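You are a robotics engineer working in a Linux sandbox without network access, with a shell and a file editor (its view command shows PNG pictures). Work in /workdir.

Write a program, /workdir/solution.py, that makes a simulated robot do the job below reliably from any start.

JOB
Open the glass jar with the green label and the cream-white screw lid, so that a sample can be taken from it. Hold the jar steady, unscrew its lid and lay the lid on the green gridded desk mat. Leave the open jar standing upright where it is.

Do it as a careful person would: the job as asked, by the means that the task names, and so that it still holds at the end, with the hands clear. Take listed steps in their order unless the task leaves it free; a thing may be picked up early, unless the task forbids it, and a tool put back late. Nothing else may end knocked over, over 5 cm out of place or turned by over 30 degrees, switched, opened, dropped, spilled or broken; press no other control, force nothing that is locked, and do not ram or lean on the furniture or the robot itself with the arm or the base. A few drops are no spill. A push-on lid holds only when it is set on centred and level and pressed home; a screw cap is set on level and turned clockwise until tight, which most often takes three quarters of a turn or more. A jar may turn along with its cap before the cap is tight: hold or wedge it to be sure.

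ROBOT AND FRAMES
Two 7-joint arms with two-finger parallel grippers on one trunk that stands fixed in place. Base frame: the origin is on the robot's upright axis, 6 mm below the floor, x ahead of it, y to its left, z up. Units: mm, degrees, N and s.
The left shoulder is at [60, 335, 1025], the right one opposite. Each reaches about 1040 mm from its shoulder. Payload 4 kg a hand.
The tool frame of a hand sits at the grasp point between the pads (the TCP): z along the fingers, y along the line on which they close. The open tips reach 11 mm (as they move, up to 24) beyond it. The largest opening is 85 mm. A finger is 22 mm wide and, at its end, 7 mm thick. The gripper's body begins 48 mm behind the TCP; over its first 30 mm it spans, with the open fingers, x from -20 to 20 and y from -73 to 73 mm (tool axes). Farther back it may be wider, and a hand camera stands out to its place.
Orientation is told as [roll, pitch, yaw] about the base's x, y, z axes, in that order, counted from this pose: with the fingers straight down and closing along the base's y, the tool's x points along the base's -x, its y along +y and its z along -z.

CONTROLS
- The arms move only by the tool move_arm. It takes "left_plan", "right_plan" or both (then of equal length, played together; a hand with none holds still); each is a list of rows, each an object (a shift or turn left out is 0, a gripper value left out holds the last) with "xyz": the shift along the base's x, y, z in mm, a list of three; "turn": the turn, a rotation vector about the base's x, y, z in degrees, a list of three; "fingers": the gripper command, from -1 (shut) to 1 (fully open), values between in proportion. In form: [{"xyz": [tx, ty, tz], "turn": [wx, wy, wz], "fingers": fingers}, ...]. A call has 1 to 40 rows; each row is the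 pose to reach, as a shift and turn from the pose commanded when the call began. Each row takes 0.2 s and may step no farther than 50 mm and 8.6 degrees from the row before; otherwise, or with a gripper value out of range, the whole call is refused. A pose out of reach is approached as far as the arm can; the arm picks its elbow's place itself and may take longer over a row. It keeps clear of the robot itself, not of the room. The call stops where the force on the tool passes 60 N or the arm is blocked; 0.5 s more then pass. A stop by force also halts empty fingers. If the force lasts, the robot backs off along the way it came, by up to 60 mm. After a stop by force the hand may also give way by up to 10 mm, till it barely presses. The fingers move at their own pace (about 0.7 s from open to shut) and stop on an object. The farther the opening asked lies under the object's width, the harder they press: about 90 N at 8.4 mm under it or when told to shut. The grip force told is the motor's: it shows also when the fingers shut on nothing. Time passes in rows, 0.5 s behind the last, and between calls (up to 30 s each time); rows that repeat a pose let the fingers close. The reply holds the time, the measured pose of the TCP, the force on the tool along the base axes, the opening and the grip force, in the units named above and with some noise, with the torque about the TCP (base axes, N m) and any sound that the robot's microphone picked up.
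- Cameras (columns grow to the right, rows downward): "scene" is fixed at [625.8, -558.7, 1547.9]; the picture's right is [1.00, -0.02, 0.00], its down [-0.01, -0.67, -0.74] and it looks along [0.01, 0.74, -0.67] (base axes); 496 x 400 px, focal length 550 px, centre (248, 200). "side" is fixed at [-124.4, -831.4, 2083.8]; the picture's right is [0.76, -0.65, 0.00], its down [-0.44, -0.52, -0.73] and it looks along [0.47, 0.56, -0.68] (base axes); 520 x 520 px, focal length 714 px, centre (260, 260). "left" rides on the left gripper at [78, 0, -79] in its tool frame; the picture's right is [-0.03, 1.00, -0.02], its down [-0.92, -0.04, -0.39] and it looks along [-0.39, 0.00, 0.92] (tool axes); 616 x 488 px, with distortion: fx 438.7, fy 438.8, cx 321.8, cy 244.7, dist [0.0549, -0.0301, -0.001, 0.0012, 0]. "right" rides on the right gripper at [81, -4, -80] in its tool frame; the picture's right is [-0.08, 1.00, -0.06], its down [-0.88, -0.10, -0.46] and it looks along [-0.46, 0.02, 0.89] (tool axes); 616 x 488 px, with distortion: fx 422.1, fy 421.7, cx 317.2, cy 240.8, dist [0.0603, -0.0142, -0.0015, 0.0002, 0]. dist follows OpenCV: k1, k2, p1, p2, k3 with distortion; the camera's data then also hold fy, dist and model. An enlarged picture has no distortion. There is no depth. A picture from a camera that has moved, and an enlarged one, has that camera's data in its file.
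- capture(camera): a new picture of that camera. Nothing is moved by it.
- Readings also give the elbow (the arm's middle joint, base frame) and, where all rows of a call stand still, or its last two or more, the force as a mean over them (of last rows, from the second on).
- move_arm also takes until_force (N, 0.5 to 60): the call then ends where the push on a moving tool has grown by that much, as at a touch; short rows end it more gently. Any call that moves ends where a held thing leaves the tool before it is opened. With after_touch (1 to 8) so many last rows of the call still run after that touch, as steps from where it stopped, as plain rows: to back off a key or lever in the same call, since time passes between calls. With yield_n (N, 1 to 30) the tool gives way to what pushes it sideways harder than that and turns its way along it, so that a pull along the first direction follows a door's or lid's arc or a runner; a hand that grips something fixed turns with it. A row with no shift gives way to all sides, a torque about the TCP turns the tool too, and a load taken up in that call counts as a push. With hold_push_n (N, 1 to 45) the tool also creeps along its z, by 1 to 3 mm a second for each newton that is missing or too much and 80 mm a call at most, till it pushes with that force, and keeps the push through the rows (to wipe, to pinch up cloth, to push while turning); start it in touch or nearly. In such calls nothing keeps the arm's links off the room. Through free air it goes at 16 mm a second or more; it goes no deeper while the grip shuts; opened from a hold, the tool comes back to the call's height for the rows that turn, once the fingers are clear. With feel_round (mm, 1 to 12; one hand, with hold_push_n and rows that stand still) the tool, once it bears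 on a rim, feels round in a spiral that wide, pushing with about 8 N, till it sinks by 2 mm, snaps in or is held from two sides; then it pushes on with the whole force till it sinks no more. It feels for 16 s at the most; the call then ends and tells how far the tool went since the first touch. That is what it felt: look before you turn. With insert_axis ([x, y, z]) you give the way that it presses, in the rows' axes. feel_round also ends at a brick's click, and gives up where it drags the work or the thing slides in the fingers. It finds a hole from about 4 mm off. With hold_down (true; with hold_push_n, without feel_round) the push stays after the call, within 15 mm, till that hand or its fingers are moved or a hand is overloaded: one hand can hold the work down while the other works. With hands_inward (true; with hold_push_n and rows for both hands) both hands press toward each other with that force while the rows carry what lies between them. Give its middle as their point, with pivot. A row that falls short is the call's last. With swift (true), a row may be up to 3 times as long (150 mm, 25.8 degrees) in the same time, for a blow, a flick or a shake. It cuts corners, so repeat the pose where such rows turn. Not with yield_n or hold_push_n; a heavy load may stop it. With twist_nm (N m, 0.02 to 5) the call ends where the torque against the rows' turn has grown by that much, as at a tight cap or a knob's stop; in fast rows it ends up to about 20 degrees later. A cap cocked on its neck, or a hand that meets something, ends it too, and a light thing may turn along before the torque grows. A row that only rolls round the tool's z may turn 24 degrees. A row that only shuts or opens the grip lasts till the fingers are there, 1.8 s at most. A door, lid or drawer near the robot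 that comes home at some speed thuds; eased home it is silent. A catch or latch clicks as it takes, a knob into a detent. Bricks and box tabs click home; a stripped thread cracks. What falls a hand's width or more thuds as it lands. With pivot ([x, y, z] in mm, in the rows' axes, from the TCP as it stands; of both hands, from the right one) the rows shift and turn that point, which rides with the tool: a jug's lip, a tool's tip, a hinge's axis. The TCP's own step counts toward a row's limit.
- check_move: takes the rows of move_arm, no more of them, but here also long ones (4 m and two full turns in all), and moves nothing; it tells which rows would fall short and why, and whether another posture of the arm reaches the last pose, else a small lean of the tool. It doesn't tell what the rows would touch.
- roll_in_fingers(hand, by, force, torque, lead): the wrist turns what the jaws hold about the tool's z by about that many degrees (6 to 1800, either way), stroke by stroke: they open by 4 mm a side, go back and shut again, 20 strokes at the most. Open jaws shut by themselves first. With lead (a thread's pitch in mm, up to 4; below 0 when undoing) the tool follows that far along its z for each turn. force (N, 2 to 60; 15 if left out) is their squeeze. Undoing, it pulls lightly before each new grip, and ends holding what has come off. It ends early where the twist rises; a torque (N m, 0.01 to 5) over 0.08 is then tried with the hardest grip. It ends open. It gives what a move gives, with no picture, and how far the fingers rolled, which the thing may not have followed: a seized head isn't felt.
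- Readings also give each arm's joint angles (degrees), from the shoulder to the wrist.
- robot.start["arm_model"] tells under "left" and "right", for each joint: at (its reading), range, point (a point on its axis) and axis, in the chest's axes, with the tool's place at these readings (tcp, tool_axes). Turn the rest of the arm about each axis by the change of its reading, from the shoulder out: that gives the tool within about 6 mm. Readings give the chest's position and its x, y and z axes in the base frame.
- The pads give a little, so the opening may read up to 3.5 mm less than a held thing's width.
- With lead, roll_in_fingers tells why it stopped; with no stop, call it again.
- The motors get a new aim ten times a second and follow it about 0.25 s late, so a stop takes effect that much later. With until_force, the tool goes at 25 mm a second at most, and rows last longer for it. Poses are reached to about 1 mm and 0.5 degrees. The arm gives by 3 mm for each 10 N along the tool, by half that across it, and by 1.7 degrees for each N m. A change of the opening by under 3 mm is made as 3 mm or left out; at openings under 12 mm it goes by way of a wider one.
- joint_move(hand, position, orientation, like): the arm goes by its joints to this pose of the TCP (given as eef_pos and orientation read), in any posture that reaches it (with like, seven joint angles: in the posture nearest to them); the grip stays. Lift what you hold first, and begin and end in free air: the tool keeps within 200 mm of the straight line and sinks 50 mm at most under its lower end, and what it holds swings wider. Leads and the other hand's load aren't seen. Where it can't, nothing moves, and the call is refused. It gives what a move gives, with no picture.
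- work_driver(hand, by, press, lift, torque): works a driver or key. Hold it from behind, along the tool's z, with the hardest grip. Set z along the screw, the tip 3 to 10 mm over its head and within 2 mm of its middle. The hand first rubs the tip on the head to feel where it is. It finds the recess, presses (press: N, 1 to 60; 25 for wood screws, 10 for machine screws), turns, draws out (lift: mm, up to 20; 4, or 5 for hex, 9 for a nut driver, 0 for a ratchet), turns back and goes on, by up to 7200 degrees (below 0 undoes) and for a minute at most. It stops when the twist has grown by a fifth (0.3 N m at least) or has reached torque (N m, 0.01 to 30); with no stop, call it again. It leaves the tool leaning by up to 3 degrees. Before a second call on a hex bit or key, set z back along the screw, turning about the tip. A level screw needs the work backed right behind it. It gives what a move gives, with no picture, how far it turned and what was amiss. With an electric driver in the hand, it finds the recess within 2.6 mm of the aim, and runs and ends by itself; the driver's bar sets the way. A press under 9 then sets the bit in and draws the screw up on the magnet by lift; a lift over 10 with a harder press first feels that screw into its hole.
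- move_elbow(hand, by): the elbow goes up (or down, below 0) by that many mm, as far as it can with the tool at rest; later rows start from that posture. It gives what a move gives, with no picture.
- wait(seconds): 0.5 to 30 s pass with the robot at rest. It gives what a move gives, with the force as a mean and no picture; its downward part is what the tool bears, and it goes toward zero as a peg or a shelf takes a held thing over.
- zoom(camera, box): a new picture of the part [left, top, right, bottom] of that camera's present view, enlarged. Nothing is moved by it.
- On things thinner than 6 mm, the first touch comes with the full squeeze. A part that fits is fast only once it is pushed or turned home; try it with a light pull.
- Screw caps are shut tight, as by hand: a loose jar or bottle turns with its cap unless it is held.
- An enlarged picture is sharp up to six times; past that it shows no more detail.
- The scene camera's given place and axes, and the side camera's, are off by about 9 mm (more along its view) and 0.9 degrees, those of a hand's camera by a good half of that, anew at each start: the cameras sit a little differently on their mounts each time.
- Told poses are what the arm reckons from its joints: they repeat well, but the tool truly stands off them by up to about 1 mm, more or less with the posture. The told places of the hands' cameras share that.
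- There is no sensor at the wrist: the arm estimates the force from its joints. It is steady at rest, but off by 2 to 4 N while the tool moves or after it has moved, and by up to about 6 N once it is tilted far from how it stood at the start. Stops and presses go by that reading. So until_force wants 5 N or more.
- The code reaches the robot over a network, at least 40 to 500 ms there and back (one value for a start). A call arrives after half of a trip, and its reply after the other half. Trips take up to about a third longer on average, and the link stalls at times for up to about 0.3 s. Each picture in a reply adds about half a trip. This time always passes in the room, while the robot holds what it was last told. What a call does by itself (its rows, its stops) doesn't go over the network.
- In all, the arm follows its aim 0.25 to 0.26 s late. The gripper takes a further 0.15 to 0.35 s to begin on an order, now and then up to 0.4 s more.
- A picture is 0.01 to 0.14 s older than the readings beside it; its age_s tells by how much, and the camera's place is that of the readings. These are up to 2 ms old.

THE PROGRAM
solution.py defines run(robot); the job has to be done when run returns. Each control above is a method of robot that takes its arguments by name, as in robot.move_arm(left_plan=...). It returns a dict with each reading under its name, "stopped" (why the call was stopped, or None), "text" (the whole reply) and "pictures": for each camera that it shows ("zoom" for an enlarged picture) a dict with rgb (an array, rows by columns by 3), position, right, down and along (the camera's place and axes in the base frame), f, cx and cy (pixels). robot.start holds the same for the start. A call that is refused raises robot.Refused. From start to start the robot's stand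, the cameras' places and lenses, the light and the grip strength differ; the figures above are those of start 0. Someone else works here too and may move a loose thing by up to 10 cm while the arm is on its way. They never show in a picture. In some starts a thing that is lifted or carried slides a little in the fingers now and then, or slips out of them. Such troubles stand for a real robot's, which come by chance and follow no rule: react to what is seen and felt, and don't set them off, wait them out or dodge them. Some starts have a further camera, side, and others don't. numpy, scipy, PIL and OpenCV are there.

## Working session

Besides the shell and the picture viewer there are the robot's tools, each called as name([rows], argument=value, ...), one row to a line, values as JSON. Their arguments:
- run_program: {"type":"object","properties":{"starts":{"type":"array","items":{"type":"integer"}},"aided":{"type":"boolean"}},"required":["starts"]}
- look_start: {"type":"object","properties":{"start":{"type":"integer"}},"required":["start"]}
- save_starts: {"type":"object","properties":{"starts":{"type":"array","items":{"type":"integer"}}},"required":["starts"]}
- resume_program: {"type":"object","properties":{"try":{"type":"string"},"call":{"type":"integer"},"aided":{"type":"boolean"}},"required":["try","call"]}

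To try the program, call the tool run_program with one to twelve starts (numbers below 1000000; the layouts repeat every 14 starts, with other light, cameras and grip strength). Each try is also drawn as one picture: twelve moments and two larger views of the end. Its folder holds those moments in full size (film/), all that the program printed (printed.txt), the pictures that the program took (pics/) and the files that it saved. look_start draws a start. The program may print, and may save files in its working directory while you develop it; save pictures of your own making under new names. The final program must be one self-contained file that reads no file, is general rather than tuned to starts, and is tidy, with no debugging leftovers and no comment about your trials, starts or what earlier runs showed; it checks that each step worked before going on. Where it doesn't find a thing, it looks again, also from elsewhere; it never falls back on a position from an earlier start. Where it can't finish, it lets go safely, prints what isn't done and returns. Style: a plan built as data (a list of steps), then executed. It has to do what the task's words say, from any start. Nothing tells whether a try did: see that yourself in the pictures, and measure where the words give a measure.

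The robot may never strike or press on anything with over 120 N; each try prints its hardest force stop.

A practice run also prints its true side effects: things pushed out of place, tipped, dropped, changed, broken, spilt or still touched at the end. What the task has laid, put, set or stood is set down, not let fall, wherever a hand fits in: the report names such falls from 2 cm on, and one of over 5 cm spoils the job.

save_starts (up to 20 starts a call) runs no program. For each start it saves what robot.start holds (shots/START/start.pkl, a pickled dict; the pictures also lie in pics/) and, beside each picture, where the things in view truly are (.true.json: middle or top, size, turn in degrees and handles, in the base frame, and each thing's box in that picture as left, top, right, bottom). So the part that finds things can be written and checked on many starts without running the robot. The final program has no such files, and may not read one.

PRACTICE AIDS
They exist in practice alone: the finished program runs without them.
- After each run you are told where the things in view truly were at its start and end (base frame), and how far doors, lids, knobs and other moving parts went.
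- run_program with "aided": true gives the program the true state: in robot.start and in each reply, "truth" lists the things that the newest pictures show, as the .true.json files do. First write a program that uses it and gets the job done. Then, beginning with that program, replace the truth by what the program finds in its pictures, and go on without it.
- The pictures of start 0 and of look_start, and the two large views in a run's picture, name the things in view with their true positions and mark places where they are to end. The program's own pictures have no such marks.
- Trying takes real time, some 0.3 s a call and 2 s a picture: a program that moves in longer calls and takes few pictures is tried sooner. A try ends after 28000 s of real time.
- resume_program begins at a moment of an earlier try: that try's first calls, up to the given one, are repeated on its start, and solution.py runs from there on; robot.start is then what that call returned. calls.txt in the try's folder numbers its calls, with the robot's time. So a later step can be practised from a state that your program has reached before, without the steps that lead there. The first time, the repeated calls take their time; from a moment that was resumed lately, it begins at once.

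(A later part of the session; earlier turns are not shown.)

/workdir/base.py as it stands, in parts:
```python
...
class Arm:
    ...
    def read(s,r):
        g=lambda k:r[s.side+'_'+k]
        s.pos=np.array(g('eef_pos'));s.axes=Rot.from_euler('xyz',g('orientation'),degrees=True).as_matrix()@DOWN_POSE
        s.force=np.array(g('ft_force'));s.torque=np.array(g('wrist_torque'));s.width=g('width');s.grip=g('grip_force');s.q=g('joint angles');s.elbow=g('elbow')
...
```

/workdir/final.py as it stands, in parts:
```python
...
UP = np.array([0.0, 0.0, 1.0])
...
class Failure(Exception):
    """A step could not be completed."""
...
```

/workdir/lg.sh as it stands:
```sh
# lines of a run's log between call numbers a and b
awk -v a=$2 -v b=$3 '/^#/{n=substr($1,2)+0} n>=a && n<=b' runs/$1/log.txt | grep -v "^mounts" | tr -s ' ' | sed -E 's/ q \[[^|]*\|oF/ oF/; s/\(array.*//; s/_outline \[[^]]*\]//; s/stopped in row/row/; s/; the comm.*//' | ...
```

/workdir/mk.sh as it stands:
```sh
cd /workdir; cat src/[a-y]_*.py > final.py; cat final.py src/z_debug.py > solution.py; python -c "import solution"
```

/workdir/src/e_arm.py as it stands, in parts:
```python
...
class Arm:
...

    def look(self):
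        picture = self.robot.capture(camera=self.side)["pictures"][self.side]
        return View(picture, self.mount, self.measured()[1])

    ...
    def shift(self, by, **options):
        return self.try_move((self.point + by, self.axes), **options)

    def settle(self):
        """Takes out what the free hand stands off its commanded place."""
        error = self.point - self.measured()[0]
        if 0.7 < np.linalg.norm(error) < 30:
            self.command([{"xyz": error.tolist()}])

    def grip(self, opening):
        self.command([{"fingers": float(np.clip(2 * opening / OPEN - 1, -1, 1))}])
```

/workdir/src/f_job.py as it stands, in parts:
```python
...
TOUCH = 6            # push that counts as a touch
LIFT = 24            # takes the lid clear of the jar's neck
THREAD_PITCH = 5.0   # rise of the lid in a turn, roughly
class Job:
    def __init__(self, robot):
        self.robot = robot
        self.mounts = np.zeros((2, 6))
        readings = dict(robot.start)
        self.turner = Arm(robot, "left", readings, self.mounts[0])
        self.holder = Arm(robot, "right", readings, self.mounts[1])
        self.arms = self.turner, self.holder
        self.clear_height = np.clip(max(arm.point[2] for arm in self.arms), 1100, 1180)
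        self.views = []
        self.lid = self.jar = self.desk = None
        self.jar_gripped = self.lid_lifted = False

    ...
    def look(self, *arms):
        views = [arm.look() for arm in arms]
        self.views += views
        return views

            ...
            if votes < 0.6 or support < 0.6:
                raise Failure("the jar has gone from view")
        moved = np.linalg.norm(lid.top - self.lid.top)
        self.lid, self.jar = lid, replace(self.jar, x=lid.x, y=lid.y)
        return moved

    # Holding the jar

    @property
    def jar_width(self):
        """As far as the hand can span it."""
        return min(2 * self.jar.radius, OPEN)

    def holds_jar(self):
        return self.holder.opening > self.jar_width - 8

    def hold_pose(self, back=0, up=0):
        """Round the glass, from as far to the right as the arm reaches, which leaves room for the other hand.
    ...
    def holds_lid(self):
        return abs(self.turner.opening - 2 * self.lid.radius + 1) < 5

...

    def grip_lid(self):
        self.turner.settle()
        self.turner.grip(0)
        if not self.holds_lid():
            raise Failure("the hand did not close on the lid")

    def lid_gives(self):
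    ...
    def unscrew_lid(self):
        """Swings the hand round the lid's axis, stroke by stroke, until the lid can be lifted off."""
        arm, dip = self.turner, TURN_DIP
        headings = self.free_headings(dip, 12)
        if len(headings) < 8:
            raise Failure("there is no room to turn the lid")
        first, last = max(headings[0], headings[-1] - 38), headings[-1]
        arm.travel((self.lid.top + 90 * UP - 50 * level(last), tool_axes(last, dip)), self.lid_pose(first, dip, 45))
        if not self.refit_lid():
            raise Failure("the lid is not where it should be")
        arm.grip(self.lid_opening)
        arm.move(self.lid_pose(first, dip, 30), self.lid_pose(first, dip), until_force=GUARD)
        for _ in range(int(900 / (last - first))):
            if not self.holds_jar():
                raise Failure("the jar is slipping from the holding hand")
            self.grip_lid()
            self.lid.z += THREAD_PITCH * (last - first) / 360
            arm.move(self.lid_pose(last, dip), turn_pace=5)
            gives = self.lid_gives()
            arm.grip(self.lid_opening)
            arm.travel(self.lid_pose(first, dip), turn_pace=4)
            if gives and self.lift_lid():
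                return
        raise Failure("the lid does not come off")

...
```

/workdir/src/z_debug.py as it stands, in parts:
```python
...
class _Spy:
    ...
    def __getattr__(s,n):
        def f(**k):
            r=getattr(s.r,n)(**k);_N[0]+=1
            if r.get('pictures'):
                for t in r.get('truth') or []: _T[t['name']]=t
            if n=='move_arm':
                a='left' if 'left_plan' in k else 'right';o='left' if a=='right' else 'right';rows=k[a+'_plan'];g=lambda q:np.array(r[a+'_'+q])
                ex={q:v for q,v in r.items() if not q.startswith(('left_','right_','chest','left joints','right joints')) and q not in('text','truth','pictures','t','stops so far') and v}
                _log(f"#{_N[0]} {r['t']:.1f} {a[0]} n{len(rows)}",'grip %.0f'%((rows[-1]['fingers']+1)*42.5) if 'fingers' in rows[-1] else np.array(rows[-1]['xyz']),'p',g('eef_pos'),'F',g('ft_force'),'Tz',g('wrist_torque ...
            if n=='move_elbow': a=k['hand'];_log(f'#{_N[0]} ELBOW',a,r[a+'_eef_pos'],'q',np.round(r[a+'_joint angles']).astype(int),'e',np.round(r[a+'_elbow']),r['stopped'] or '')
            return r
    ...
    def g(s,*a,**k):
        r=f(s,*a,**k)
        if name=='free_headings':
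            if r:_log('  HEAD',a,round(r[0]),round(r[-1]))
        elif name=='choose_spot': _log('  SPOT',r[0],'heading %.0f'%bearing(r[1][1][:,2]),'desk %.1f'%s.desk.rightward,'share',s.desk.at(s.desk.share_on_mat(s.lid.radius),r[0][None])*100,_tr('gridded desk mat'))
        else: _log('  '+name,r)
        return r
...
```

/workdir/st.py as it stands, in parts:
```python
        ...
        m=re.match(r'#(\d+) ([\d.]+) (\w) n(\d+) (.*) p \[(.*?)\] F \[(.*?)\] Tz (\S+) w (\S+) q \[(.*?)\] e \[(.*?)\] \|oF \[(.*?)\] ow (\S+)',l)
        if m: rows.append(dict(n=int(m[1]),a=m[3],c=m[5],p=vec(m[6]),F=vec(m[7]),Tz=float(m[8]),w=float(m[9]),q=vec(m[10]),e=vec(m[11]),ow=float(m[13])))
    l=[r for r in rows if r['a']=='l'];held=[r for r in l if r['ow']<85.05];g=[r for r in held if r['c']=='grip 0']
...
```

```bash
cd /workdir && for r in 010_start43 013_start110; do n=$(grep -m1 "0\. *0\. *24\.\].*stopped" runs/$r/log.txt | cut -d' ' -f1 | tr -d '#'); sh lg.sh $r $((n-5)) $((n+13)) | cut -c1-170 | grep -v HEAD; echo; done
```

```text
#119 192.4 l n9 [-0.6 -0.4 6.6] p [764.7 -0.8 863. ] F [-0.5 -0.2 -1.6] Tz 0.14 w 74.1 oF [ 1.3 -2.1 2. ] ow 73.1 
#120 194.2 l n1 [-0.1 -0.8 -0.7] p [764.9 -2.1 862. ] F [-0.1 1.5 -0.2] Tz -0.12 w 74.1 oF [ 1.1 -1.9 3.1] ow 73.1 
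#121 196.6 l n1 grip 0 p [764. -1.6 861. ] F [-1.2 -1. 0.7] Tz 0.05 w 62.8 oF [ 0.5 -1.6 3.5] ow 73.1 
#122 198.2 l n13 [ 0. 0. 24.] p [764.1 -1.6 861.1] F [-0.5 2.8 1.8] Tz 0.04 w 62.8 oF [ 0.7 -2.5 -2.2] ow 73.1 {'stopped': "row 4 (left hand): the force on the tool chang
#123 199.2 l n1 [0.5 0. 1.2] p [764.1 -1.8 861.4] F [-1.7 1. -2.6] Tz 0.23 w 62.8 oF [ 2.3 -1.4 0.3] ow 73.1 
#124 200.6 l n1 grip 73 p [765. -1.5 863.3] F [-0.4 -0.3 -0.8] Tz 0.04 w 73.6 oF [ 1.1 -1.1 1. ] ow 73.1 
#125 203.3 l n6 [ 0.6 0.4 -6.6] p [765.8 -0.9 856.3] F [-2.2 -2.4 -0.6] Tz 0.5 w 73.6 oF [ 0.2 -0.9 1.8] ow 73.1 
#126 204.4 l n1 [-0.7 -0.2 -0.6] p [764.8 -1.6 856.2] F [-1.5 -2.3 1.6] Tz 0.45 w 73.6 oF [ 0.7 -1.2 1.4] ow 73.1 
#127 206.6 l n1 grip 0 p [764.8 -1.4 855.7] F [-1.8 -1.4 1.5] Tz 0.39 w 62.1 oF [ 0.8 -1.4 0.9] ow 73.1 
#128 209.2 l n9 [-1.2 -1.5 -0.7] p [763.7 -2.7 855.6] F [-0.8 -1.7 -1.2] Tz 0.47 w 62.1 oF [ 1.3 -1. 1.9] ow 73.1 
#129 210.6 l n3 [0. 0. 6.] p [763.4 -2.6 861.9] F [-0.1 0.1 -1.9] Tz 0.01 w 62.1 oF [ 0.8 -1.2 1.3] ow 73.1 
#130 212.1 l n3 [ 0. 0. -6.] p [763.3 -2.5 855.7] F [-1.7 -0.6 3.1] Tz 0.19 w 62.1 oF [ 1.1 -1. 1.7] ow 73.1 
 lid_gives True
#131 213.3 l n1 grip 73 p [763.2 -2.4 855.3] F [-0.3 -0.9 0. ] Tz 0.23 w 73.6 oF [ 0.8 -1.2 1.5] ow 73.1 
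#132 215.2 l n5 [1.1 1.4 0. ] p [764.4 -1.5 855.5] F [ 0.5 -1.2 0.2] Tz 0.24 w 73.6 oF [ 0.5 -1.4 2. ] ow 73.1 
 FIT#134 lid [766.9 -3.3 852.9] [62.3 15.6] moved [ 0.2 0.3 -0.8] q 0.90 err [-0.1 0.7 -0.1] [63.0, 62.0, 15.0] -102.0 0
#135 219.2 l n9 [-0.3 -0.1 7.1] p [765. -1.4 862.2] F [ 1. 0.5 -0.3] Tz -0.07 w 73.6 oF [ 1. -1.1 2.1] ow 73.1 

#108 156.3 l n3 [0.3 0.4 0. ] p [793.2 10.4 978. ] F [ 0.5 -4.8 -1.8] Tz 0.08 w 80.5 oF [-4.8 2. 0.2] ow 81.9 
 FIT#110 lid [795.3 8. 979.8] [69.7 18.5] moved [ 0.3 -0.3 -0.8] q 0.71 err [ 0.3 -2. -0.2] [70.0, 70.0, 18.0] 159.0 0
#111 160.1 l n10 [-0.4 -0.9 6.7] p [793. 9.8 984.3] F [ 1.2 -1.5 0.4] Tz -0.05 w 80.5 oF [-4.3 2.5 0.2] ow 81.9 
#112 162.2 l n1 grip 0 p [793. 9.9 984.2] F [ 1.6 -1.4 0.1] Tz -0.13 w 70.3 oF [-4.7 2.5 1. ] ow 81.9 
#113 164.0 l n13 [ 0. 0. 24.] p [793.4 10. 986. ] F [ 0.8 -2.6 -4. ] Tz -0.03 w 70.3 oF [-3.1 2.2 1.8] ow 81.9 {'stopped': "row 6 (left hand): the force on the tool chang
#114 165.0 l n1 [-0.6 -0.3 -2.2] p [793. 9.7 985.2] F [ 1.9 -2.7 0.1] Tz 0.02 w 70.3 oF [-3.8 2.2 -0.5] ow 81.9 
#115 166.4 l n1 grip 81 p [792.4 9.1 985.2] F [ 1.6 -2.7 -0.2] Tz -0.03 w 80.8 oF [-3.7 2.3 -3.7] ow 81.9 
#116 167.5 l n2 [ 0.1 0.2 -1.3] p [792.8 8.6 983.4] F [ 1.3 -3.5 -1.3] Tz -0.22 w 80.8 oF [-3.6 1.6 -3.3] ow 81.9 
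#117 168.8 l n2 [ 0.1 0.2 -1.3] p [792.5 9.7 982.3] F [ 0.4 -4.3 -0.6] Tz -0.1 w 80.8 oF [-3.8 2.1 -3.6] ow 81.9 
#118 170.1 l n2 [ 0.1 0.2 -1.3] p [792.4 9.9 980.7] F [ 2.9 -3.2 -0.8] Tz -0.32 w 80.8 oF [-3.8 2. -3.8] ow 81.9 
#119 171.3 l n2 [ 0.1 0.2 -1.3] p [793.1 10. 979.7] F [-0.1 -5.6 -1.1] Tz 0.18 w 80.8 oF [-3.8 2.1 -3.9] ow 81.9 
#120 172.6 l n2 [ 0.1 0.2 -1.3] p [793.5 10.4 978.6] F [ 0.3 -5. -1.1] Tz 0.01 w 80.8 oF [-3.5 2.3 -3.2] ow 81.9 
#121 173.5 l n1 [-0.3 0.3 -1.5] p [792.4 10.9 976.4] F [-0.1 -5.3 -0.7] Tz 0.15 w 80.8 oF [-3.4 2.1 -3.2] ow 81.9 
#122 175.6 l n1 grip 0 p [792.8 10.7 976.6] F [ 2. -4. 0.1] Tz 0.09 w 69.6 oF [-5.5 1.6 -2.8] ow 81.9 
#123 177.9 l n8 [-0.8 -1.9 -0.3] p [792.1 9.5 976.7] F [ 0.5 -3. 0.7] Tz 0.45 w 69.6 oF [-4.2 0.5 -2.5] ow 81.9 
#124 179.4 l n3 [0. 0. 6.] p [791.8 8.3 981.7] F [ 0.9 -2.9 -1.1] Tz 0.26 w 69.6 oF [-4. 0.1 -2.1] ow 81.9 
#125 180.8 l n3 [ 0. 0. -6.] p [791.9 9.1 975.9] F [ 0.8 -4.4 -0.1] Tz 0.61 w 69.6 oF [-3.8 0.2 -4.4] ow 81.9 
 lid_gives True
#126 182.3 l n1 grip 81 p [792. 8.9 975.9] F [ 1.6 -5.9 -0.8] Tz 0.65 w 80.8 oF [-2.9 1.8 -3.1] ow 81.9 
```

```bash
cd /workdir && cat > solution.py <<'EOF'
import numpy as np
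def run(robot):
    def show(t,r):
        c=robot.capture(camera='right');T={x['name']:x for x in c['truth']}
        print(t,r['left_eef_pos'],r['left_orientation'],r['left_ft_force'],r['left_width'],r['left_grip_force'],(r['stopped'] or '')[:40],[(T[n]['centre'],T[n]['yaw'],T[n]['tilt']) for n in('lid','mayonnaise jar') if n in T])
    show('s',robot.start)
    for i in range(8):
        show(i,robot.move_arm(left_plan=[{"xyz":[0,0,1.5]},{"xyz":[0,0,3]}]))
    for w in 61,58,64,60:
        r=robot.move_arm(left_plan=[{"fingers":2*w/85-1}]);show(w,r)
        if w==58:break
EOF
```

```text
(no output)
```

resume_program(try="013_start113", call=146, aided=true)

```text
start 113: the program ran to its end; ended at 220 s after 21 calls; force stops 0; side effects: mayonnaise jar is still touched; picture: runs/014_start113/film.png
truly, at the start (base frame, mm): mayonnaise jar middle [767.0, -4.0, 792.0], turned -52.0 degrees; key case middle [591.0, 381.0, 1138.0], turned -52.0 degrees; pocket notebook middle [509.0, 277.0, 745.0], turned -44.0 degrees; pocket notebook middle [507.0, 280.0, 737.0], turned -52.0 degrees; pocket notebook middle [505.0, 282.0, 729.0], turned -60.0 degrees; crumpled tissue middle [593.0, 310.0, 748.0], its own corners [[568.0, 357.0, 734.0], [613.0, 343.0, 728.0], [566.0, 253.0, 759.0], [547.0, 300.0, 746.0]], 33% lying open; desk thermometer middle [592.0, 122.0, 746.0], turned -52.0 degrees; folded glasses middle [623.0, 164.0, 745.0], turned -47.0 degrees; pin box lid middle [718.0, 222.0, 786.0], turned -52.0 degrees; coiled phone lead middle [642.0, 273.0, 735.0], turned -52.0 degrees; felt pen middle [669.0, 406.0, 826.0], turned -50.0 degrees; felt pen middle [687.0, 387.0, 815.0], turned -49.0 degrees; coiled headphone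 lead middle [675.0, 447.0, 1092.0], turned -52.0 degrees; felt pen middle [693.0, 396.0, 818.0], turned -41.0 degrees; felt pen middle [654.0, 426.0, 808.0], turned -50.0 degrees; pin box middle [718.0, 222.0, 758.0], turned -52.0 degrees
truly, at the end (base frame, mm): mayonnaise jar middle [768.0, -3.0, 792.0], turned -52.0 degrees; lid middle [770.0, -8.0, 848.0], turned -131.0 degrees; drawing tablet middle [838.0, -57.0, 732.0], turned -51.0 degrees; computer mouse middle [862.0, -95.0, 753.0], turned 18.0 degrees; keyboard space key middle [833.0, 136.0, 853.0], slid to -0.0 (shut 0.0, open 2.0); gridded desk mat middle [865.0, -103.0, 727.0], turned -52.0 degrees; keyboard n key middle [858.0, 140.0, 853.0], slid to -0.0 (shut 0.0, open 2.0); keyboard b key middle [847.0, 154.0, 853.0], slid to -0.0 (shut 0.0, open 2.0); keyboard middle [912.0, 93.0, 846.0], turned -52.0 degrees; keyboard l key middle [901.0, 114.0, 853.0], slid to -0.0 (shut 0.0, open 2.0); keyboard m key middle [911.0, 101.0, 853.0], slid to -0.0 (shut 0.0, open 2.0); keyboard k key middle [890.0, 128.0, 853.0], slid to -0.0 (shut 0.0, open 2.0); keyboard j key middle [879.0, 142.0, 853.0], slid to -0.0 (shut 0.0, open 2.0); keyboard v key middle [836.0, 168.0, 853.0], slid to -0.0 (shut 0.0, open 2.0); keyboard h key middle [868.0, 156.0, 853.0], slid to -0.0 (shut 0.0, open 2.0); keyboard g key middle [857.0, 169.0, 853.0], slid to -0.0 (shut 0.0, open 2.0)
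truly, parts that move: keyboard w key slides from 0 (shut) to 2 (open) mm: -0 at the start, -0 to -0 on the way, -0 at the end; keyboard x key slides from 0 (shut) to 2 (open) mm: -0 at the start, -0 to -0 on the way, -0 at the end; keyboard q key slides from 0 (shut) to 2 (open) mm: -0 at the start, -0 to -0 on the way, -0 at the end; keyboard c key slides from 0 (shut) to 2 (open) mm: -0 at the start, -0 to -0 on the way, -0 at the end; keyboard s key slides from 0 (shut) to 2 (open) mm: -0 at the start, -0 to -0 on the way, -0 at the end; keyboard space key slides from 0 (shut) to 2 (open) mm: -0 at the start, -0 to -0 on the way, -0 at the end; keyboard v key slides from 0 (shut) to 2 (open) mm: -0 at the start, -0 to -0 on the way, -0 at the end; keyboard a key slides from 0 (shut) to 2 (open) mm: -0 at the start, -0 to -0 on the way, -0 at the end
s [765.3, -1.3, 862.5] [0.1, 30.2, 139.6] [1.0, -1.7, 1.2] 62.8 80.1  [([767.0, -3.0, 845.0], -131.0, 0), ([767.0, -3.0, 792.0], -52.0, 0)]
0 [765.2, -1.3, 862.5] [0.2, 30.2, 139.7] [1.3, -2.5, -3.5] 62.8 80.2  [([767.0, -3.0, 845.0], -131.0, 0), ([767.0, -3.0, 792.0], -52.0, 0)]
1 [765.7, -0.6, 867.8] [0.1, 30.1, 139.6] [-0.5, -0.9, -0.7] 62.8 79.7  [([768.0, -3.0, 851.0], -131.0, 0), ([768.0, -4.0, 792.0], -52.0, 0)]
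2 [765.5, -0.5, 871.4] [0.1, 30.1, 139.6] [0.8, -0.6, -1.7] 62.8 79.4  [([768.0, -2.0, 854.0], -131.0, 0), ([768.0, -3.0, 792.0], -52.0, 0)]
3 [765.3, -0.6, 874.1] [0.1, 30.1, 139.6] [0.9, 0.7, -0.7] 62.8 80.4  [([768.0, -2.0, 857.0], -131.0, 0), ([768.0, -3.0, 792.0], -52.0, 0)]
4 [765.2, -0.6, 876.5] [0.1, 30.1, 139.6] [0.1, 0.7, -1.1] 62.8 80.0  [([767.0, -2.0, 860.0], -131.0, 0), ([768.0, -3.0, 792.0], -52.0, 0)]
5 [765.7, -0.5, 879.5] [0.1, 30.1, 139.6] [-1.1, -1.5, -1.6] 62.8 80.5  [([768.0, -3.0, 863.0], -131.0, 0), ([768.0, -3.0, 792.0], -52.0, 0)]
6 [765.6, -0.8, 882.9] [0.1, 30.1, 139.6] [-1.2, -0.2, -2.7] 62.8 80.1  [([768.0, -3.0, 866.0], -131.0, 0), ([768.0, -3.0, 792.0], -52.0, 0)]
7 [765.6, -0.8, 885.9] [0.1, 30.1, 139.6] [-0.1, -0.9, -2.0] 62.8 80.2  [([768.0, -3.0, 869.0], -131.0, 0), ([768.0, -3.0, 792.0], -52.0, 0)]
61 [765.5, -0.8, 885.7] [0.1, 30.1, 139.6] [0.1, -0.8, -2.1] 61.2 0.1  [([770.0, -8.0, 848.0], -131.0, 0), ([768.0, -3.0, 792.0], -52.0, 0)]
58 [765.5, -0.8, 885.8] [0.1, 30.1, 139.6] [0.1, -0.7, -2.1] 58.4 0.1  [([770.0, -8.0, 848.0], -131.0, 0), ([768.0, -3.0, 792.0], -52.0, 0)]
```

resume_program(try="013_start113", call=147, aided=true)

```text
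start 113: the program ran to its end; ended at 222 s after 21 calls; force stops 0; side effects: mayonnaise jar is still touched; picture: runs/015_start113/film.png
truly, at the start (base frame, mm): mayonnaise jar middle [767.0, -4.0, 792.0], turned -52.0 degrees; key case middle [591.0, 381.0, 1138.0], turned -52.0 degrees; pocket notebook middle [509.0, 277.0, 745.0], turned -44.0 degrees; pocket notebook middle [507.0, 280.0, 737.0], turned -52.0 degrees; pocket notebook middle [505.0, 282.0, 729.0], turned -60.0 degrees; crumpled tissue middle [593.0, 310.0, 748.0], its own corners [[568.0, 357.0, 734.0], [613.0, 343.0, 728.0], [566.0, 253.0, 759.0], [547.0, 300.0, 746.0]], 33% lying open; desk thermometer middle [592.0, 122.0, 746.0], turned -52.0 degrees; folded glasses middle [623.0, 164.0, 745.0], turned -47.0 degrees; pin box lid middle [718.0, 222.0, 786.0], turned -52.0 degrees; coiled phone lead middle [642.0, 273.0, 735.0], turned -52.0 degrees; felt pen middle [669.0, 406.0, 826.0], turned -50.0 degrees; felt pen middle [687.0, 387.0, 815.0], turned -49.0 degrees; coiled headphone lead middle [675.0, 447.0, 1092.0], turned -52.0 degrees; felt pen middle [693.0, 396.0, 818.0], turned -41.0 degrees; felt pen middle [654.0, 426.0, 808.0], turned -50.0 degrees; pin box middle [718.0, 222.0, 758.0], turned -52.0 degrees
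truly, at the end (base frame, mm): mayonnaise jar middle [768.0, -3.0, 792.0], turned -52.0 degrees; lid middle [768.0, -3.0, 845.0], turned -129.0 degrees; drawing tablet middle [838.0, -57.0, 732.0], turned -51.0 degrees; computer mouse middle [862.0, -95.0, 753.0], turned 18.0 degrees; keyboard space key middle [833.0, 136.0, 853.0], slid to -0.0 (shut 0.0, open 2.0); gridded desk mat middle [865.0, -103.0, 727.0], turned -52.0 degrees; keyboard n key middle [858.0, 140.0, 853.0], slid to -0.0 (shut 0.0, open 2.0); keyboard b key middle [847.0, 154.0, 853.0], slid to -0.0 (shut 0.0, open 2.0); keyboard middle [912.0, 93.0, 846.0], turned -52.0 degrees; keyboard l key middle [901.0, 114.0, 853.0], slid to -0.0 (shut 0.0, open 2.0); keyboard m key middle [911.0, 101.0, 853.0], slid to -0.0 (shut 0.0, open 2.0); keyboard k key middle [890.0, 128.0, 853.0], slid to -0.0 (shut 0.0, open 2.0); keyboard j key middle [879.0, 142.0, 853.0], slid to -0.0 (shut 0.0, open 2.0); keyboard v key middle [836.0, 168.0, 853.0], slid to -0.0 (shut 0.0, open 2.0); keyboard h key middle [868.0, 156.0, 853.0], slid to -0.0 (shut 0.0, open 2.0); keyboard g key middle [857.0, 169.0, 853.0], slid to -0.0 (shut 0.0, open 2.0)
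truly, parts that move: keyboard space key slides from 0 (shut) to 2 (open) mm: -0 at the start, -0 to -0 on the way, -0 at the end; keyboard n key slides from 0 (shut) to 2 (open) mm: -0 at the start, -0 to -0 on the way, -0 at the end; keyboard b key slides from 0 (shut) to 2 (open) mm: -0 at the start, -0 to -0 on the way, -0 at the end; keyboard l key slides from 0 (shut) to 2 (open) mm: -0 at the start, -0 to -0 on the way, -0 at the end; keyboard m key slides from 0 (shut) to 2 (open) mm: -0 at the start, -0 to -0 on the way, -0 at the end; keyboard k key slides from 0 (shut) to 2 (open) mm: -0 at the start, -0 to -0 on the way, -0 at the end; keyboard j key slides from 0 (shut) to 2 (open) mm: -0 at the start, -0 to -0 on the way, -0 at the end; keyboard v key slides from 0 (shut) to 2 (open) mm: -0 at the start, -0 to -0 on the way, -0 at the end
s [768.0, -1.1, 871.7] [0.0, 30.5, 139.6] [-1.3, 0.2, 7.9] 62.8 80.0 stopped in row 5 (left hand): the force  [([770.0, -3.0, 855.0], -131.0, 0), ([768.0, -4.0, 792.0], -52.0, 0)]
0 [768.0, -0.8, 871.7] [0.1, 30.5, 139.7] [-0.7, 0.2, 3.4] 62.8 80.0  [([770.0, -3.0, 855.0], -131.0, 0), ([767.0, -3.0, 792.0], -52.0, 0)]
1 [766.8, -0.7, 871.6] [0.1, 30.4, 139.7] [0.5, -0.2, 2.4] 62.8 79.6  [([769.0, -3.0, 855.0], -131.0, 0), ([767.0, -3.0, 792.0], -52.0, 0)]
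2 [765.1, -0.5, 871.3] [0.1, 30.1, 139.6] [1.4, -0.4, 0.4] 62.8 79.5  [([767.0, -2.0, 854.0], -131.0, 0), ([768.0, -3.0, 792.0], -52.0, 0)]
3 [765.7, -0.6, 874.9] [0.1, 30.1, 139.6] [-0.4, 0.0, -0.3] 62.8 80.3  [([768.0, -2.0, 858.0], -131.0, 0), ([768.0, -3.0, 792.0], -52.0, 0)]
4 [765.7, -0.8, 877.9] [0.1, 30.1, 139.6] [-1.4, -1.0, -1.5] 62.8 80.0  [([768.0, -2.0, 861.0], -131.0, 0), ([768.0, -3.0, 792.0], -52.0, 0)]
5 [765.9, -0.6, 881.4] [0.1, 30.1, 139.6] [0.3, -1.1, -1.2] 62.8 80.5  [([768.0, -2.0, 864.0], -131.0, 0), ([768.0, -3.0, 792.0], -52.0, 0)]
6 [765.9, -0.7, 884.5] [0.1, 30.1, 139.6] [0.0, -0.5, -1.5] 62.8 80.1  [([768.0, -3.0, 867.0], -131.0, 0), ([768.0, -3.0, 792.0], -52.0, 0)]
7 [765.8, -0.7, 887.3] [0.1, 30.1, 139.6] [0.0, -0.1, -2.0] 62.8 80.2  [([768.0, -3.0, 870.0], -131.0, 0), ([768.0, -3.0, 792.0], -52.0, 0)]
61 [766.0, -0.7, 886.9] [0.1, 30.1, 139.6] [0.0, -0.4, -1.9] 61.2 0.1  [([768.0, -3.0, 845.0], -129.0, 0), ([768.0, -3.0, 792.0], -52.0, 0)]
58 [766.1, -0.7, 886.8] [0.1, 30.1, 139.6] [0.0, -0.3, -2.0] 58.4 0.0  [([768.0, -3.0, 845.0], -129.0, 0), ([768.0, -3.0, 792.0], -52.0, 0)]
```

```bash
cd /workdir && cat > ed.py <<'EOF'
class Ed:
    def __init__(s,p): s.p='src/'+p;s.s=open(s.p).read()
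    def __enter__(s): return s
    def __call__(s,a,b):
        assert s.s.count(a)==1,(s.s.count(a),a)
        s.s=s.s.replace(a,b)
    def between(s,a,b,new):
        i=s.s.index(a);j=s.s.index(b,i);s.s=s.s[:i]+new+s.s[j:]
    def __exit__(s,t,*a):
        if t is None: open(s.p,'w').write(s.s)
EOF
python - <<'EOF'
from ed import Ed
with Ed('e_arm.py') as rep:
    rep.between("""    @property
    def force(self):""","    def look(self):","""    def holds(self, width):
        \"\"\"Whether the fingers press on something about that wide.\"\"\"
        return self.readings[f"{self.side}_grip_force"] > 8 and -8 < self.opening - width < 4

""")
with Ed('f_job.py') as rep:
    rep("return self.holder.opening > self.jar_width - 8","return self.holder.holds(self.jar_width)")
    rep("return abs(self.turner.opening - 2 * self.lid.radius + 1) < 5","return self.turner.holds(2 * self.lid.radius)")
    rep("""    def grip_lid(self):
        self.turner.settle()
        self.turner.grip(0)
        if not self.holds_lid():
            raise Failure("the hand did not close on the lid")
""","""    def grip_lid(self, hard):
        \"\"\"Turning takes the full squeeze, which also tells the lid's width; for carrying, a part of it will do.\"\"\"
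        self.turner.settle()
        self.turner.grip(0 if hard else self.lid_width - 3)
        if not self.holds_lid():
            raise Failure("the hand did not close on the lid")
        if hard:
            self.lid_width = self.turner.opening
""")
    rep("""            self.grip_lid()
            self.lid.z +=""","""            self.grip_lid(hard=True)
            self.lid.z +=""")
    rep("""        self.grip_lid()
        if arm.shift(LIFT * UP, pace=2, until_force=TOUCH + 2)""","""        self.grip_lid(hard=False)
        if arm.shift(LIFT * UP, pace=2, until_force=PULL)""")
    rep("""        self.grip_lid()
        self.lid_lifted = True""","""        self.grip_lid(hard=False)
        self.lid_lifted = True""")
    rep("""LIFT = 24 ""","""PULL = 18            # pull that lifts an unscrewed lid off the neck
LIFT = 24 """)
    rep("self.lid = self.jar = self.desk = None","self.lid = self.lid_width = self.jar = self.desk = None")
with Ed('z_debug.py') as rep:
    rep("'w',g('width'),'q'","'w',f\"{g('width')}/{g('grip_force'):.0f}\",'q'")
EOF
sed -i "s/w=float(m\[9\])/w=float(m[9].split('\/')[0])/" st.py; grep -n "\.force" src/*.py; sh mk.sh
```

```text
(no output)
```

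run_program(starts=[106,113], aided=true)

```text
start 106: the program ran to its end; ended at 236 s after 151 calls; force stops 0; side effects: none; picture: runs/016_start106/film.png
truly, at the start (base frame, mm): mayonnaise jar middle [881.0, 26.0, 822.0], turned -45.0 degrees; key case middle [655.0, 405.0, 1182.0], turned -45.0 degrees; pocket notebook middle [583.0, 288.0, 774.0], turned -37.0 degrees; pocket notebook middle [580.0, 291.0, 766.0], turned -45.0 degrees; pocket notebook middle [577.0, 293.0, 757.0], turned -53.0 degrees; desk thermometer middle [677.0, 137.0, 772.0], turned -52.0 degrees; coiled headphone lead middle [734.0, 482.0, 1135.0], turned -45.0 degrees; folded glasses middle [712.0, 184.0, 771.0], turned -40.0 degrees
truly, at the end (base frame, mm): mayonnaise jar middle [880.0, 27.0, 822.0], turned -44.0 degrees; keyboard space key middle [933.0, 179.0, 886.0], slid to -0.0 (shut 0.0, open 2.0); lid middle [810.0, 100.0, 764.0], turned -140.0 degrees; desk thermometer middle [677.0, 137.0, 772.0], turned -52.0 degrees; keyboard x key middle [907.0, 238.0, 886.0], slid to -0.0 (shut 0.0, open 2.0); keyboard c key middle [919.0, 225.0, 886.0], slid to -0.0 (shut 0.0, open 2.0); keyboard w key middle [894.0, 251.0, 886.0], slid to -0.0 (shut 0.0, open 2.0); folded glasses middle [712.0, 184.0, 771.0], turned -40.0 degrees; keyboard v key middle [932.0, 212.0, 886.0], slid to -0.0 (shut 0.0, open 2.0); keyboard b key middle [945.0, 199.0, 886.0], slid to -0.0 (shut 0.0, open 2.0); pin box lid middle [804.0, 254.0, 815.0], turned -45.0 degrees; keyboard n key middle [958.0, 186.0, 886.0], slid to -0.0 (shut 0.0, open 2.0); keyboard s key middle [915.0, 255.0, 886.0], slid to -0.0 (shut 0.0, open 2.0); keyboard d key middle [928.0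, 242.0, 886.0], slid to -0.0 (shut 0.0, open 2.0); keyboard q key middle [903.0, 268.0, 886.0], slid to -0.0 (shut 0.0, open 2.0); keyboard f key middle [941.0, 229.0, 886.0], slid to -0.0 (shut 0.0, open 2.0)
truly, parts that move: keyboard w key slides from 0 (shut) to 2 (open) mm: -0 at the start, -0 to -0 on the way, -0 at the end; keyboard space key slides from 0 (shut) to 2 (open) mm: -0 at the start, -0 to -0 on the way, -0 at the end; keyboard v key slides from 0 (shut) to 2 (open) mm: -0 at the start, -0 to -0 on the way, -0 at the end; keyboard c key slides from 0 (shut) to 2 (open) mm: -0 at the start, -0 to -0 on the way, -0 at the end; keyboard b key slides from 0 (shut) to 2 (open) mm: -0 at the start, -0 to -0 on the way, -0 at the end; keyboard x key slides from 0 (shut) to 2 (open) mm: -0 at the start, -0 to -0 on the way, -0 at the end; keyboard n key slides from 0 (shut) to 2 (open) mm: -0 at the start, -0 to -0 on the way, -0 at the end; keyboard f key slides from 0 (shut) to 2 (open) mm: -0 at the start, -0 to -0 on the way, -0 at the end
Done: the jar stands open and its lid lies on the mat.

start 113: the program ran to its end; ended at 247 s after 178 calls; force stops 0; side effects: none; picture: runs/016_start113/film.png
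truly, at the start (base frame, mm): mayonnaise jar middle [767.0, -4.0, 792.0], turned -52.0 degrees; key case middle [591.0, 381.0, 1138.0], turned -52.0 degrees; pocket notebook middle [509.0, 277.0, 745.0], turned -44.0 degrees; pocket notebook middle [507.0, 280.0, 737.0], turned -52.0 degrees; pocket notebook middle [505.0, 282.0, 729.0], turned -60.0 degrees; crumpled tissue middle [593.0, 310.0, 748.0], its own corners [[568.0, 357.0, 734.0], [613.0, 343.0, 728.0], [566.0, 253.0, 759.0], [547.0, 300.0, 746.0]], 33% lying open; desk thermometer middle [592.0, 122.0, 746.0], turned -52.0 degrees; folded glasses middle [623.0, 164.0, 745.0], turned -47.0 degrees; pin box lid middle [718.0, 222.0, 786.0], turned -52.0 degrees; coiled phone lead middle [642.0, 273.0, 735.0], turned -52.0 degrees; felt pen middle [669.0, 406.0, 826.0], turned -50.0 degrees; felt pen middle [687.0, 387.0, 815.0], turned -49.0 degrees; coiled headphone lead middle [675.0, 447.0, 1092.0], turned -52.0 degrees; felt pen middle [693.0, 396.0, 818.0], turned -41.0 degrees; felt pen middle [654.0, 426.0, 808.0], turned -50.0 degrees; pin box middle [718.0, 222.0, 758.0], turned -52.0 degrees
truly, at the end (base frame, mm): mayonnaise jar middle [766.0, -3.0, 792.0], turned -51.0 degrees; desk thermometer middle [592.0, 122.0, 746.0], turned -52.0 degrees; keyboard space key middle [833.0, 136.0, 853.0], slid to -0.0 (shut 0.0, open 2.0); lid middle [705.0, 89.0, 735.0], turned -103.0 degrees; folded glasses middle [623.0, 164.0, 745.0], turned -47.0 degrees; keyboard x key middle [814.0, 195.0, 853.0], slid to -0.0 (shut 0.0, open 2.0); keyboard w key middle [803.0, 209.0, 853.0], slid to -0.0 (shut 0.0, open 2.0); keyboard c key middle [825.0, 182.0, 853.0], slid to -0.0 (shut 0.0, open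 2.0); keyboard v key middle [836.0, 168.0, 853.0], slid to -0.0 (shut 0.0, open 2.0); pin box lid middle [718.0, 222.0, 786.0], turned -52.0 degrees; keyboard b key middle [847.0, 154.0, 853.0], slid to -0.0 (shut 0.0, open 2.0); keyboard n key middle [858.0, 140.0, 853.0], slid to -0.0 (shut 0.0, open 2.0); keyboard s key middle [824.0, 210.0, 853.0], slid to -0.0 (shut 0.0, open 2.0); keyboard d key middle [835.0, 197.0, 853.0], slid to -0.0 (shut 0.0, open 2.0); keyboard q key middle [813.0, 224.0, 853.0], slid to -0.0 (shut 0.0, open 2.0); keyboard f key middle [846.0, 183.0, 853.0], slid to -0.0 (shut 0.0, open 2.0)
truly, parts that move: keyboard w key slides from 0 (shut) to 2 (open) mm: -0 at the start, -0 to -0 on the way, -0 at the end; keyboard x key slides from 0 (shut) to 2 (open) mm: -0 at the start, -0 to -0 on the way, -0 at the end; keyboard q key slides from 0 (shut) to 2 (open) mm: -0 at the start, -0 to -0 on the way, -0 at the end; keyboard c key slides from 0 (shut) to 2 (open) mm: -0 at the start, -0 to -0 on the way, -0 at the end; keyboard s key slides from 0 (shut) to 2 (open) mm: -0 at the start, -0 to -0 on the way, -0 at the end; keyboard space key slides from 0 (shut) to 2 (open) mm: -0 at the start, -0 to -0 on the way, -0 at the end; keyboard v key slides from 0 (shut) to 2 (open) mm: -0 at the start, -0 to -0 on the way, -0 at the end; keyboard a key slides from 0 (shut) to 2 (open) mm: -0 at the start, -0 to -0 on the way, -0 at the end
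Done: the jar stands open and its lid lies on the mat.
```

```bash
cd /workdir && python st.py 016 | tr -d "'" | cut -c1-250; for r in 016_start106 016_start113; do n=$(grep -m1 "0\. *0\. *24\.\]" runs/$r/log.txt | cut -d' ' -f1 | tr -d '#'); sh lg.sh $r $((n-1)) $((n+3)) | cut -c1-170 | grep -v HEAD; echo; done
```

```text
016_start106 L8 head (-48, -15) str 7 ey 327.0 q3 -13.0 q6 -34.0 ow (77.7, 77.7) F 9 dip [56] share [100.] gap [2.7] []  
016_start113 L1 head (-53, -24) str 10 ey 257.0 q3 -5.0 q6 -54.0 ow (73.1, 73.1) F 10 dip [60] share [80.4] gap [-1.0] []  
#129 194.0 l n1 grip 65 p [875.9 28.2 894.7] F [ 0.4 -1.3 0.1] Tz 0.11 w 68.1/14 oF [-0.5 1.1 -4.1] ow 77.7 
#130 197.3 l n13 [ 0. 0. 24.] p [875.9 28.5 918.5] F [ 0. -1.2 -1. ] Tz -0.04 w 68.1/15 oF [ 0.6 1.9 -3.9] ow 77.7 
 SPOT [807.7 98.8 754.2] heading -39 desk -45.2 share [100.] 
#131 201.5 l n7 [-70.5 72.9 0. ] p [805.4 101.5 918.2] F [-1.5 -1.6 0.3] Tz 0.26 w 67.3/22 oF [-0.3 0.8 -3.3] ow 77.7 
#132 206.7 l n4 [ 0. 0. -110.9] p [805.3 101.4 807.2] F [ 0.4 -2. 0.4] Tz 0.16 w 67.0/22 oF [-0.4 0.9 -3.8] ow 77.7 
#133 208.0 r n1 grip 85 p [875.8 17.9 834.8] F [-0.2 1.4 -3.2] Tz 0.03 w 85.1/0 oF [ 0.1 -2. 0.3] ow 67.0 

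#156 212.0 l n1 grip 60 p [763.7 -0.6 864. ] F [-0.9 -1.4 0.5] Tz 0.19 w 62.3/23 oF [ 2.6 -0.6 -0.8] ow 73.1 
#157 215.2 l n13 [ 0. 0. 24.] p [764.1 0.6 887.1] F [ 0.2 0.5 -2.8] Tz 0.25 w 62.3/22 oF [ 1.4 -1.7 -0.4] ow 73.1 
 SPOT [704. 87.4 727.8] heading -32 desk -50.4 share [80.4] 
#158 217.6 l n8 [-62.5 89.6 0. ] p [701.8 89.6 888.1] F [0.8 0.3 0.5] Tz 0.08 w 62.3/22 oF [ 1. -2.4 0.1] ow 73.1 
#159 222.4 l n4 [ 0. 0. -104.3] p [701.3 90.6 783.1] F [-0.1 0.2 0.6] Tz 0.13 w 62.3/22 oF [ 0.2 -2.2 0.3] ow 73.1 
#160 223.7 r n1 grip 85 p [761.7 -13.3 803.9] F [ 0.5 -1.9 0. ] Tz 0.12 w 85.1/0 oF [-0.2 0.1 0.5] ow 62.3 
```

```bash
cd /workdir && sh lg.sh 016_start106 134 146 | cut -c1-170; for r in runs/01[0236]*; do echo $(basename $r) $(grep -A12 SPOT $r/log.txt | grep -m1 FIT | tr -s ' ' | sed -E 's/.*moved/moved/; s/\[[0-9.]+, [0-9.]+, [0-9.]+\]//'); done
```

```text
#134 211.4 r n13 [ -61.9 -116.1 109.6] p [813.6 -98.1 944.3] F [ 1.2 2.4 -3.3] Tz 0.18 w 85.1/0 oF [ 0.1 -2.3 0.5] ow 67.0 
 FIT#136 lid [806.8 100.7 795.1] [67.5 15.2] moved [-0.8 1.9 -4.4] q 0.80 err [-1.2 -0.3 -4.9] [68.0, 68.0, 16.0] -140.0 8
#137 213.7 l n3 [ 1.4 -1.2 -11.6] p [806.6 99.9 796.4] F [-0.3 -0.4 0.7] Tz 0.12 w 67.0/22 oF [ 1.6 2.4 -3.3] ow 85.1 
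#138 218.3 l n27 [ 0. 0. -26.] p [807.2 100.4 784.5] F [-1.4 -0.9 0.3] Tz 0.17 w 67.3/21 oF [ 1.5 1.9 -3.5] ow 85.1 {'stopped': "row 19 (left hand): the force on the tool
 touch_down 2.6777157800491977
#139 219.7 l n1 grip 78 p [807.1 100.3 784.3] F [-1. -1.1 -0.4] Tz 0.17 w 79.2/0 oF [ 1.5 2. -3.5] ow 85.1 
#140 223.0 l n13 [ 0. 0. 149.7] p [806.1 100.2 934.1] F [-0.8 -0.8 0.1] Tz 0.12 w 79.2/0 oF [ 1.4 2.1 -3.5] ow 85.1 
#141 224.3 l n2 [-29.9 -12.4 35. ] p [776.3 87.4 968.9] F [-0.3 -1.8 -0.1] Tz 0.14 w 79.2/0 oF [ 1. 1.9 -2.9] ow 85.1 
#142 226.2 l n2 [-29.9 -12.4 35. ] p [ 747.6 75.1 1002.9] F [ 0.6 -2.1 0.5] Tz 0.04 w 79.2/0 oF [ 0.4 1.4 -3. ] ow 85.1 
#143 228.2 r n2 [-11. 4.5 14.4] p [802.5 -92.6 959.2] F [ 0.6 0. -1.9] Tz 0.14 w 85.1/0 oF [ 0.7 -2.6 0.7] ow 79.2 
#144 229.3 r n2 [-11. 4.5 14.4] p [791.4 -88.4 972.8] F [ 0.7 1.6 -1.4] Tz 0.06 w 85.1/0 oF [-0.1 -2.5 0.8] ow 79.2 
#145 231.2 r n2 [-11. 4.5 14.4] p [780.4 -84.5 988.2] F [-0.8 -0.2 -0.8] Tz 0.15 w 85.1/0 oF [ 0. -2.7 0.5] ow 79.2 
 SEARCH [802.4 90.2 763.5] 2.00
 FIT#147 lid [808.4 99.1 772.2] [67.5 15.2] moved [6. 8.9 8.7] q 0.87 err [-1.6 -0.9 1.2] [68.0, 68.0, 16.0] -140.0 0
010_start43 moved [ 0.8 -0.3 -0.5] q 0.87 err [-0.5 -0.9 -0.3] -99.0 0
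010_start45 moved [ 0.9 -0.1 -0.3] q 0.76 err [ 0.3 0.2 -0.7] -86.0 0
010_start48 moved [ 1.7 0.3 -1.6] q 0.83 err [ 0.7 0.8 -1.2] -112.0 0
010_start50 moved [-0. 1. -0.8] q 0.85 err [0.6 0.8 0.4] -140.0 0
010_start51 moved [ 0.3 -0.2 -0.4] q 0.74 err [-0.3 0.5 -0.9] -175.0 0
010_start52 moved [ 0.3 -0.7 0.6] q 0.87 err [-0.2 -1.7 1. ] -113.0 0
010_start53 moved [ 0.8 -0.5 -1.2] q 0.82 err [-0.3 -0.8 -0.3] -100.0 0
010_start54 moved [ 0.4 -0.7 -1.4] q 0.74 err [-0.3 1. -0.1] 166.0 0
010_start55 moved [ 1.2 -1.7 -1.3] q 0.81 err [ 0.9 -1. -0.5] -88.0 1
012_start45 moved [-2.4 1.4 -1.3] q 0.82 err [-0.4 1.1 -1.5] -95.0 1
012_start52 moved [ 0.2 -0.1 -1.3] q 0.86 err [ 0.4 -2. -1.1] -122.0 0
012_start55 moved [-2.2 0.8 -0.2] q 0.82 err [-0.1 -0.7 -1.1] -109.0 0
012_start56 moved [-1.5 0.5 -3.9] q 0.70 err [-1.1 0.3 -7.1] -138.0 7
012_start69 moved [-1.4 0.5 -3.2] q 0.80 err [ 0.2 0.4 -2.2] -127.0 0
012_start83 moved [-0.1 0.6 0.4] q 0.79 err [-0.8 0.3 0.1] -132.0 0
013_start100 moved [-0.8 -1. -0.8] q 0.68 err [-1. 0.3 -1.6] -174.0 0
013_start101 moved [-0.5 1.2 -1.9] q 0.87 err [-0. -0.6 -1.4] -124.0 0
013_start102 moved [ 1. 0.1 -1. ] q 0.78 err [0.3 0.4 0. ] -113.0 0
013_start103 moved [-1.5 1.7 -2.3] q 0.77 err [-0.2 0.4 -1.1] -164.0 1
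013_start104 moved [-0.5 -0.5 -0.5] q 0.83 err [-0.2 -0.1 -0.4] -111.0 0
013_start105 moved [-1.4 -3.4 2.2] q 0.70 err [-1.3 -3.7 2.6] -120.0 0
013_start106
013_start107 moved [-0.2 -0.9 -0.8] q 0.79 err [0.1 0.6 0.1] -171.0 0
013_start108 moved [-0.7 0.5 -2.3] q 0.79 err [-0.9 1. -1.7] -91.0 1
013_start109 moved [-0.2 -0.1 -1.8] q 0.76 err [ 1.3 0.7 -3.3] -89.0 3
013_start110 moved [ 0. 0.6 -2.6] q 0.79 err [-0.2 -1.2 -1.5] 164.0 1
013_start113 moved [ 1.4 -1. -0.2] q 0.92 err [-0.4 0.8 -2.4] -60.0 1
016_start106 moved [-0.8 1.9 -4.4] q 0.80 err [-1.2 -0.3 -4.9] -140.0 8
016_start113 moved [ 1.5 -1.6 -2.3] q 0.85 err [-0.4 0.8 -1. ] -104.0 0
```

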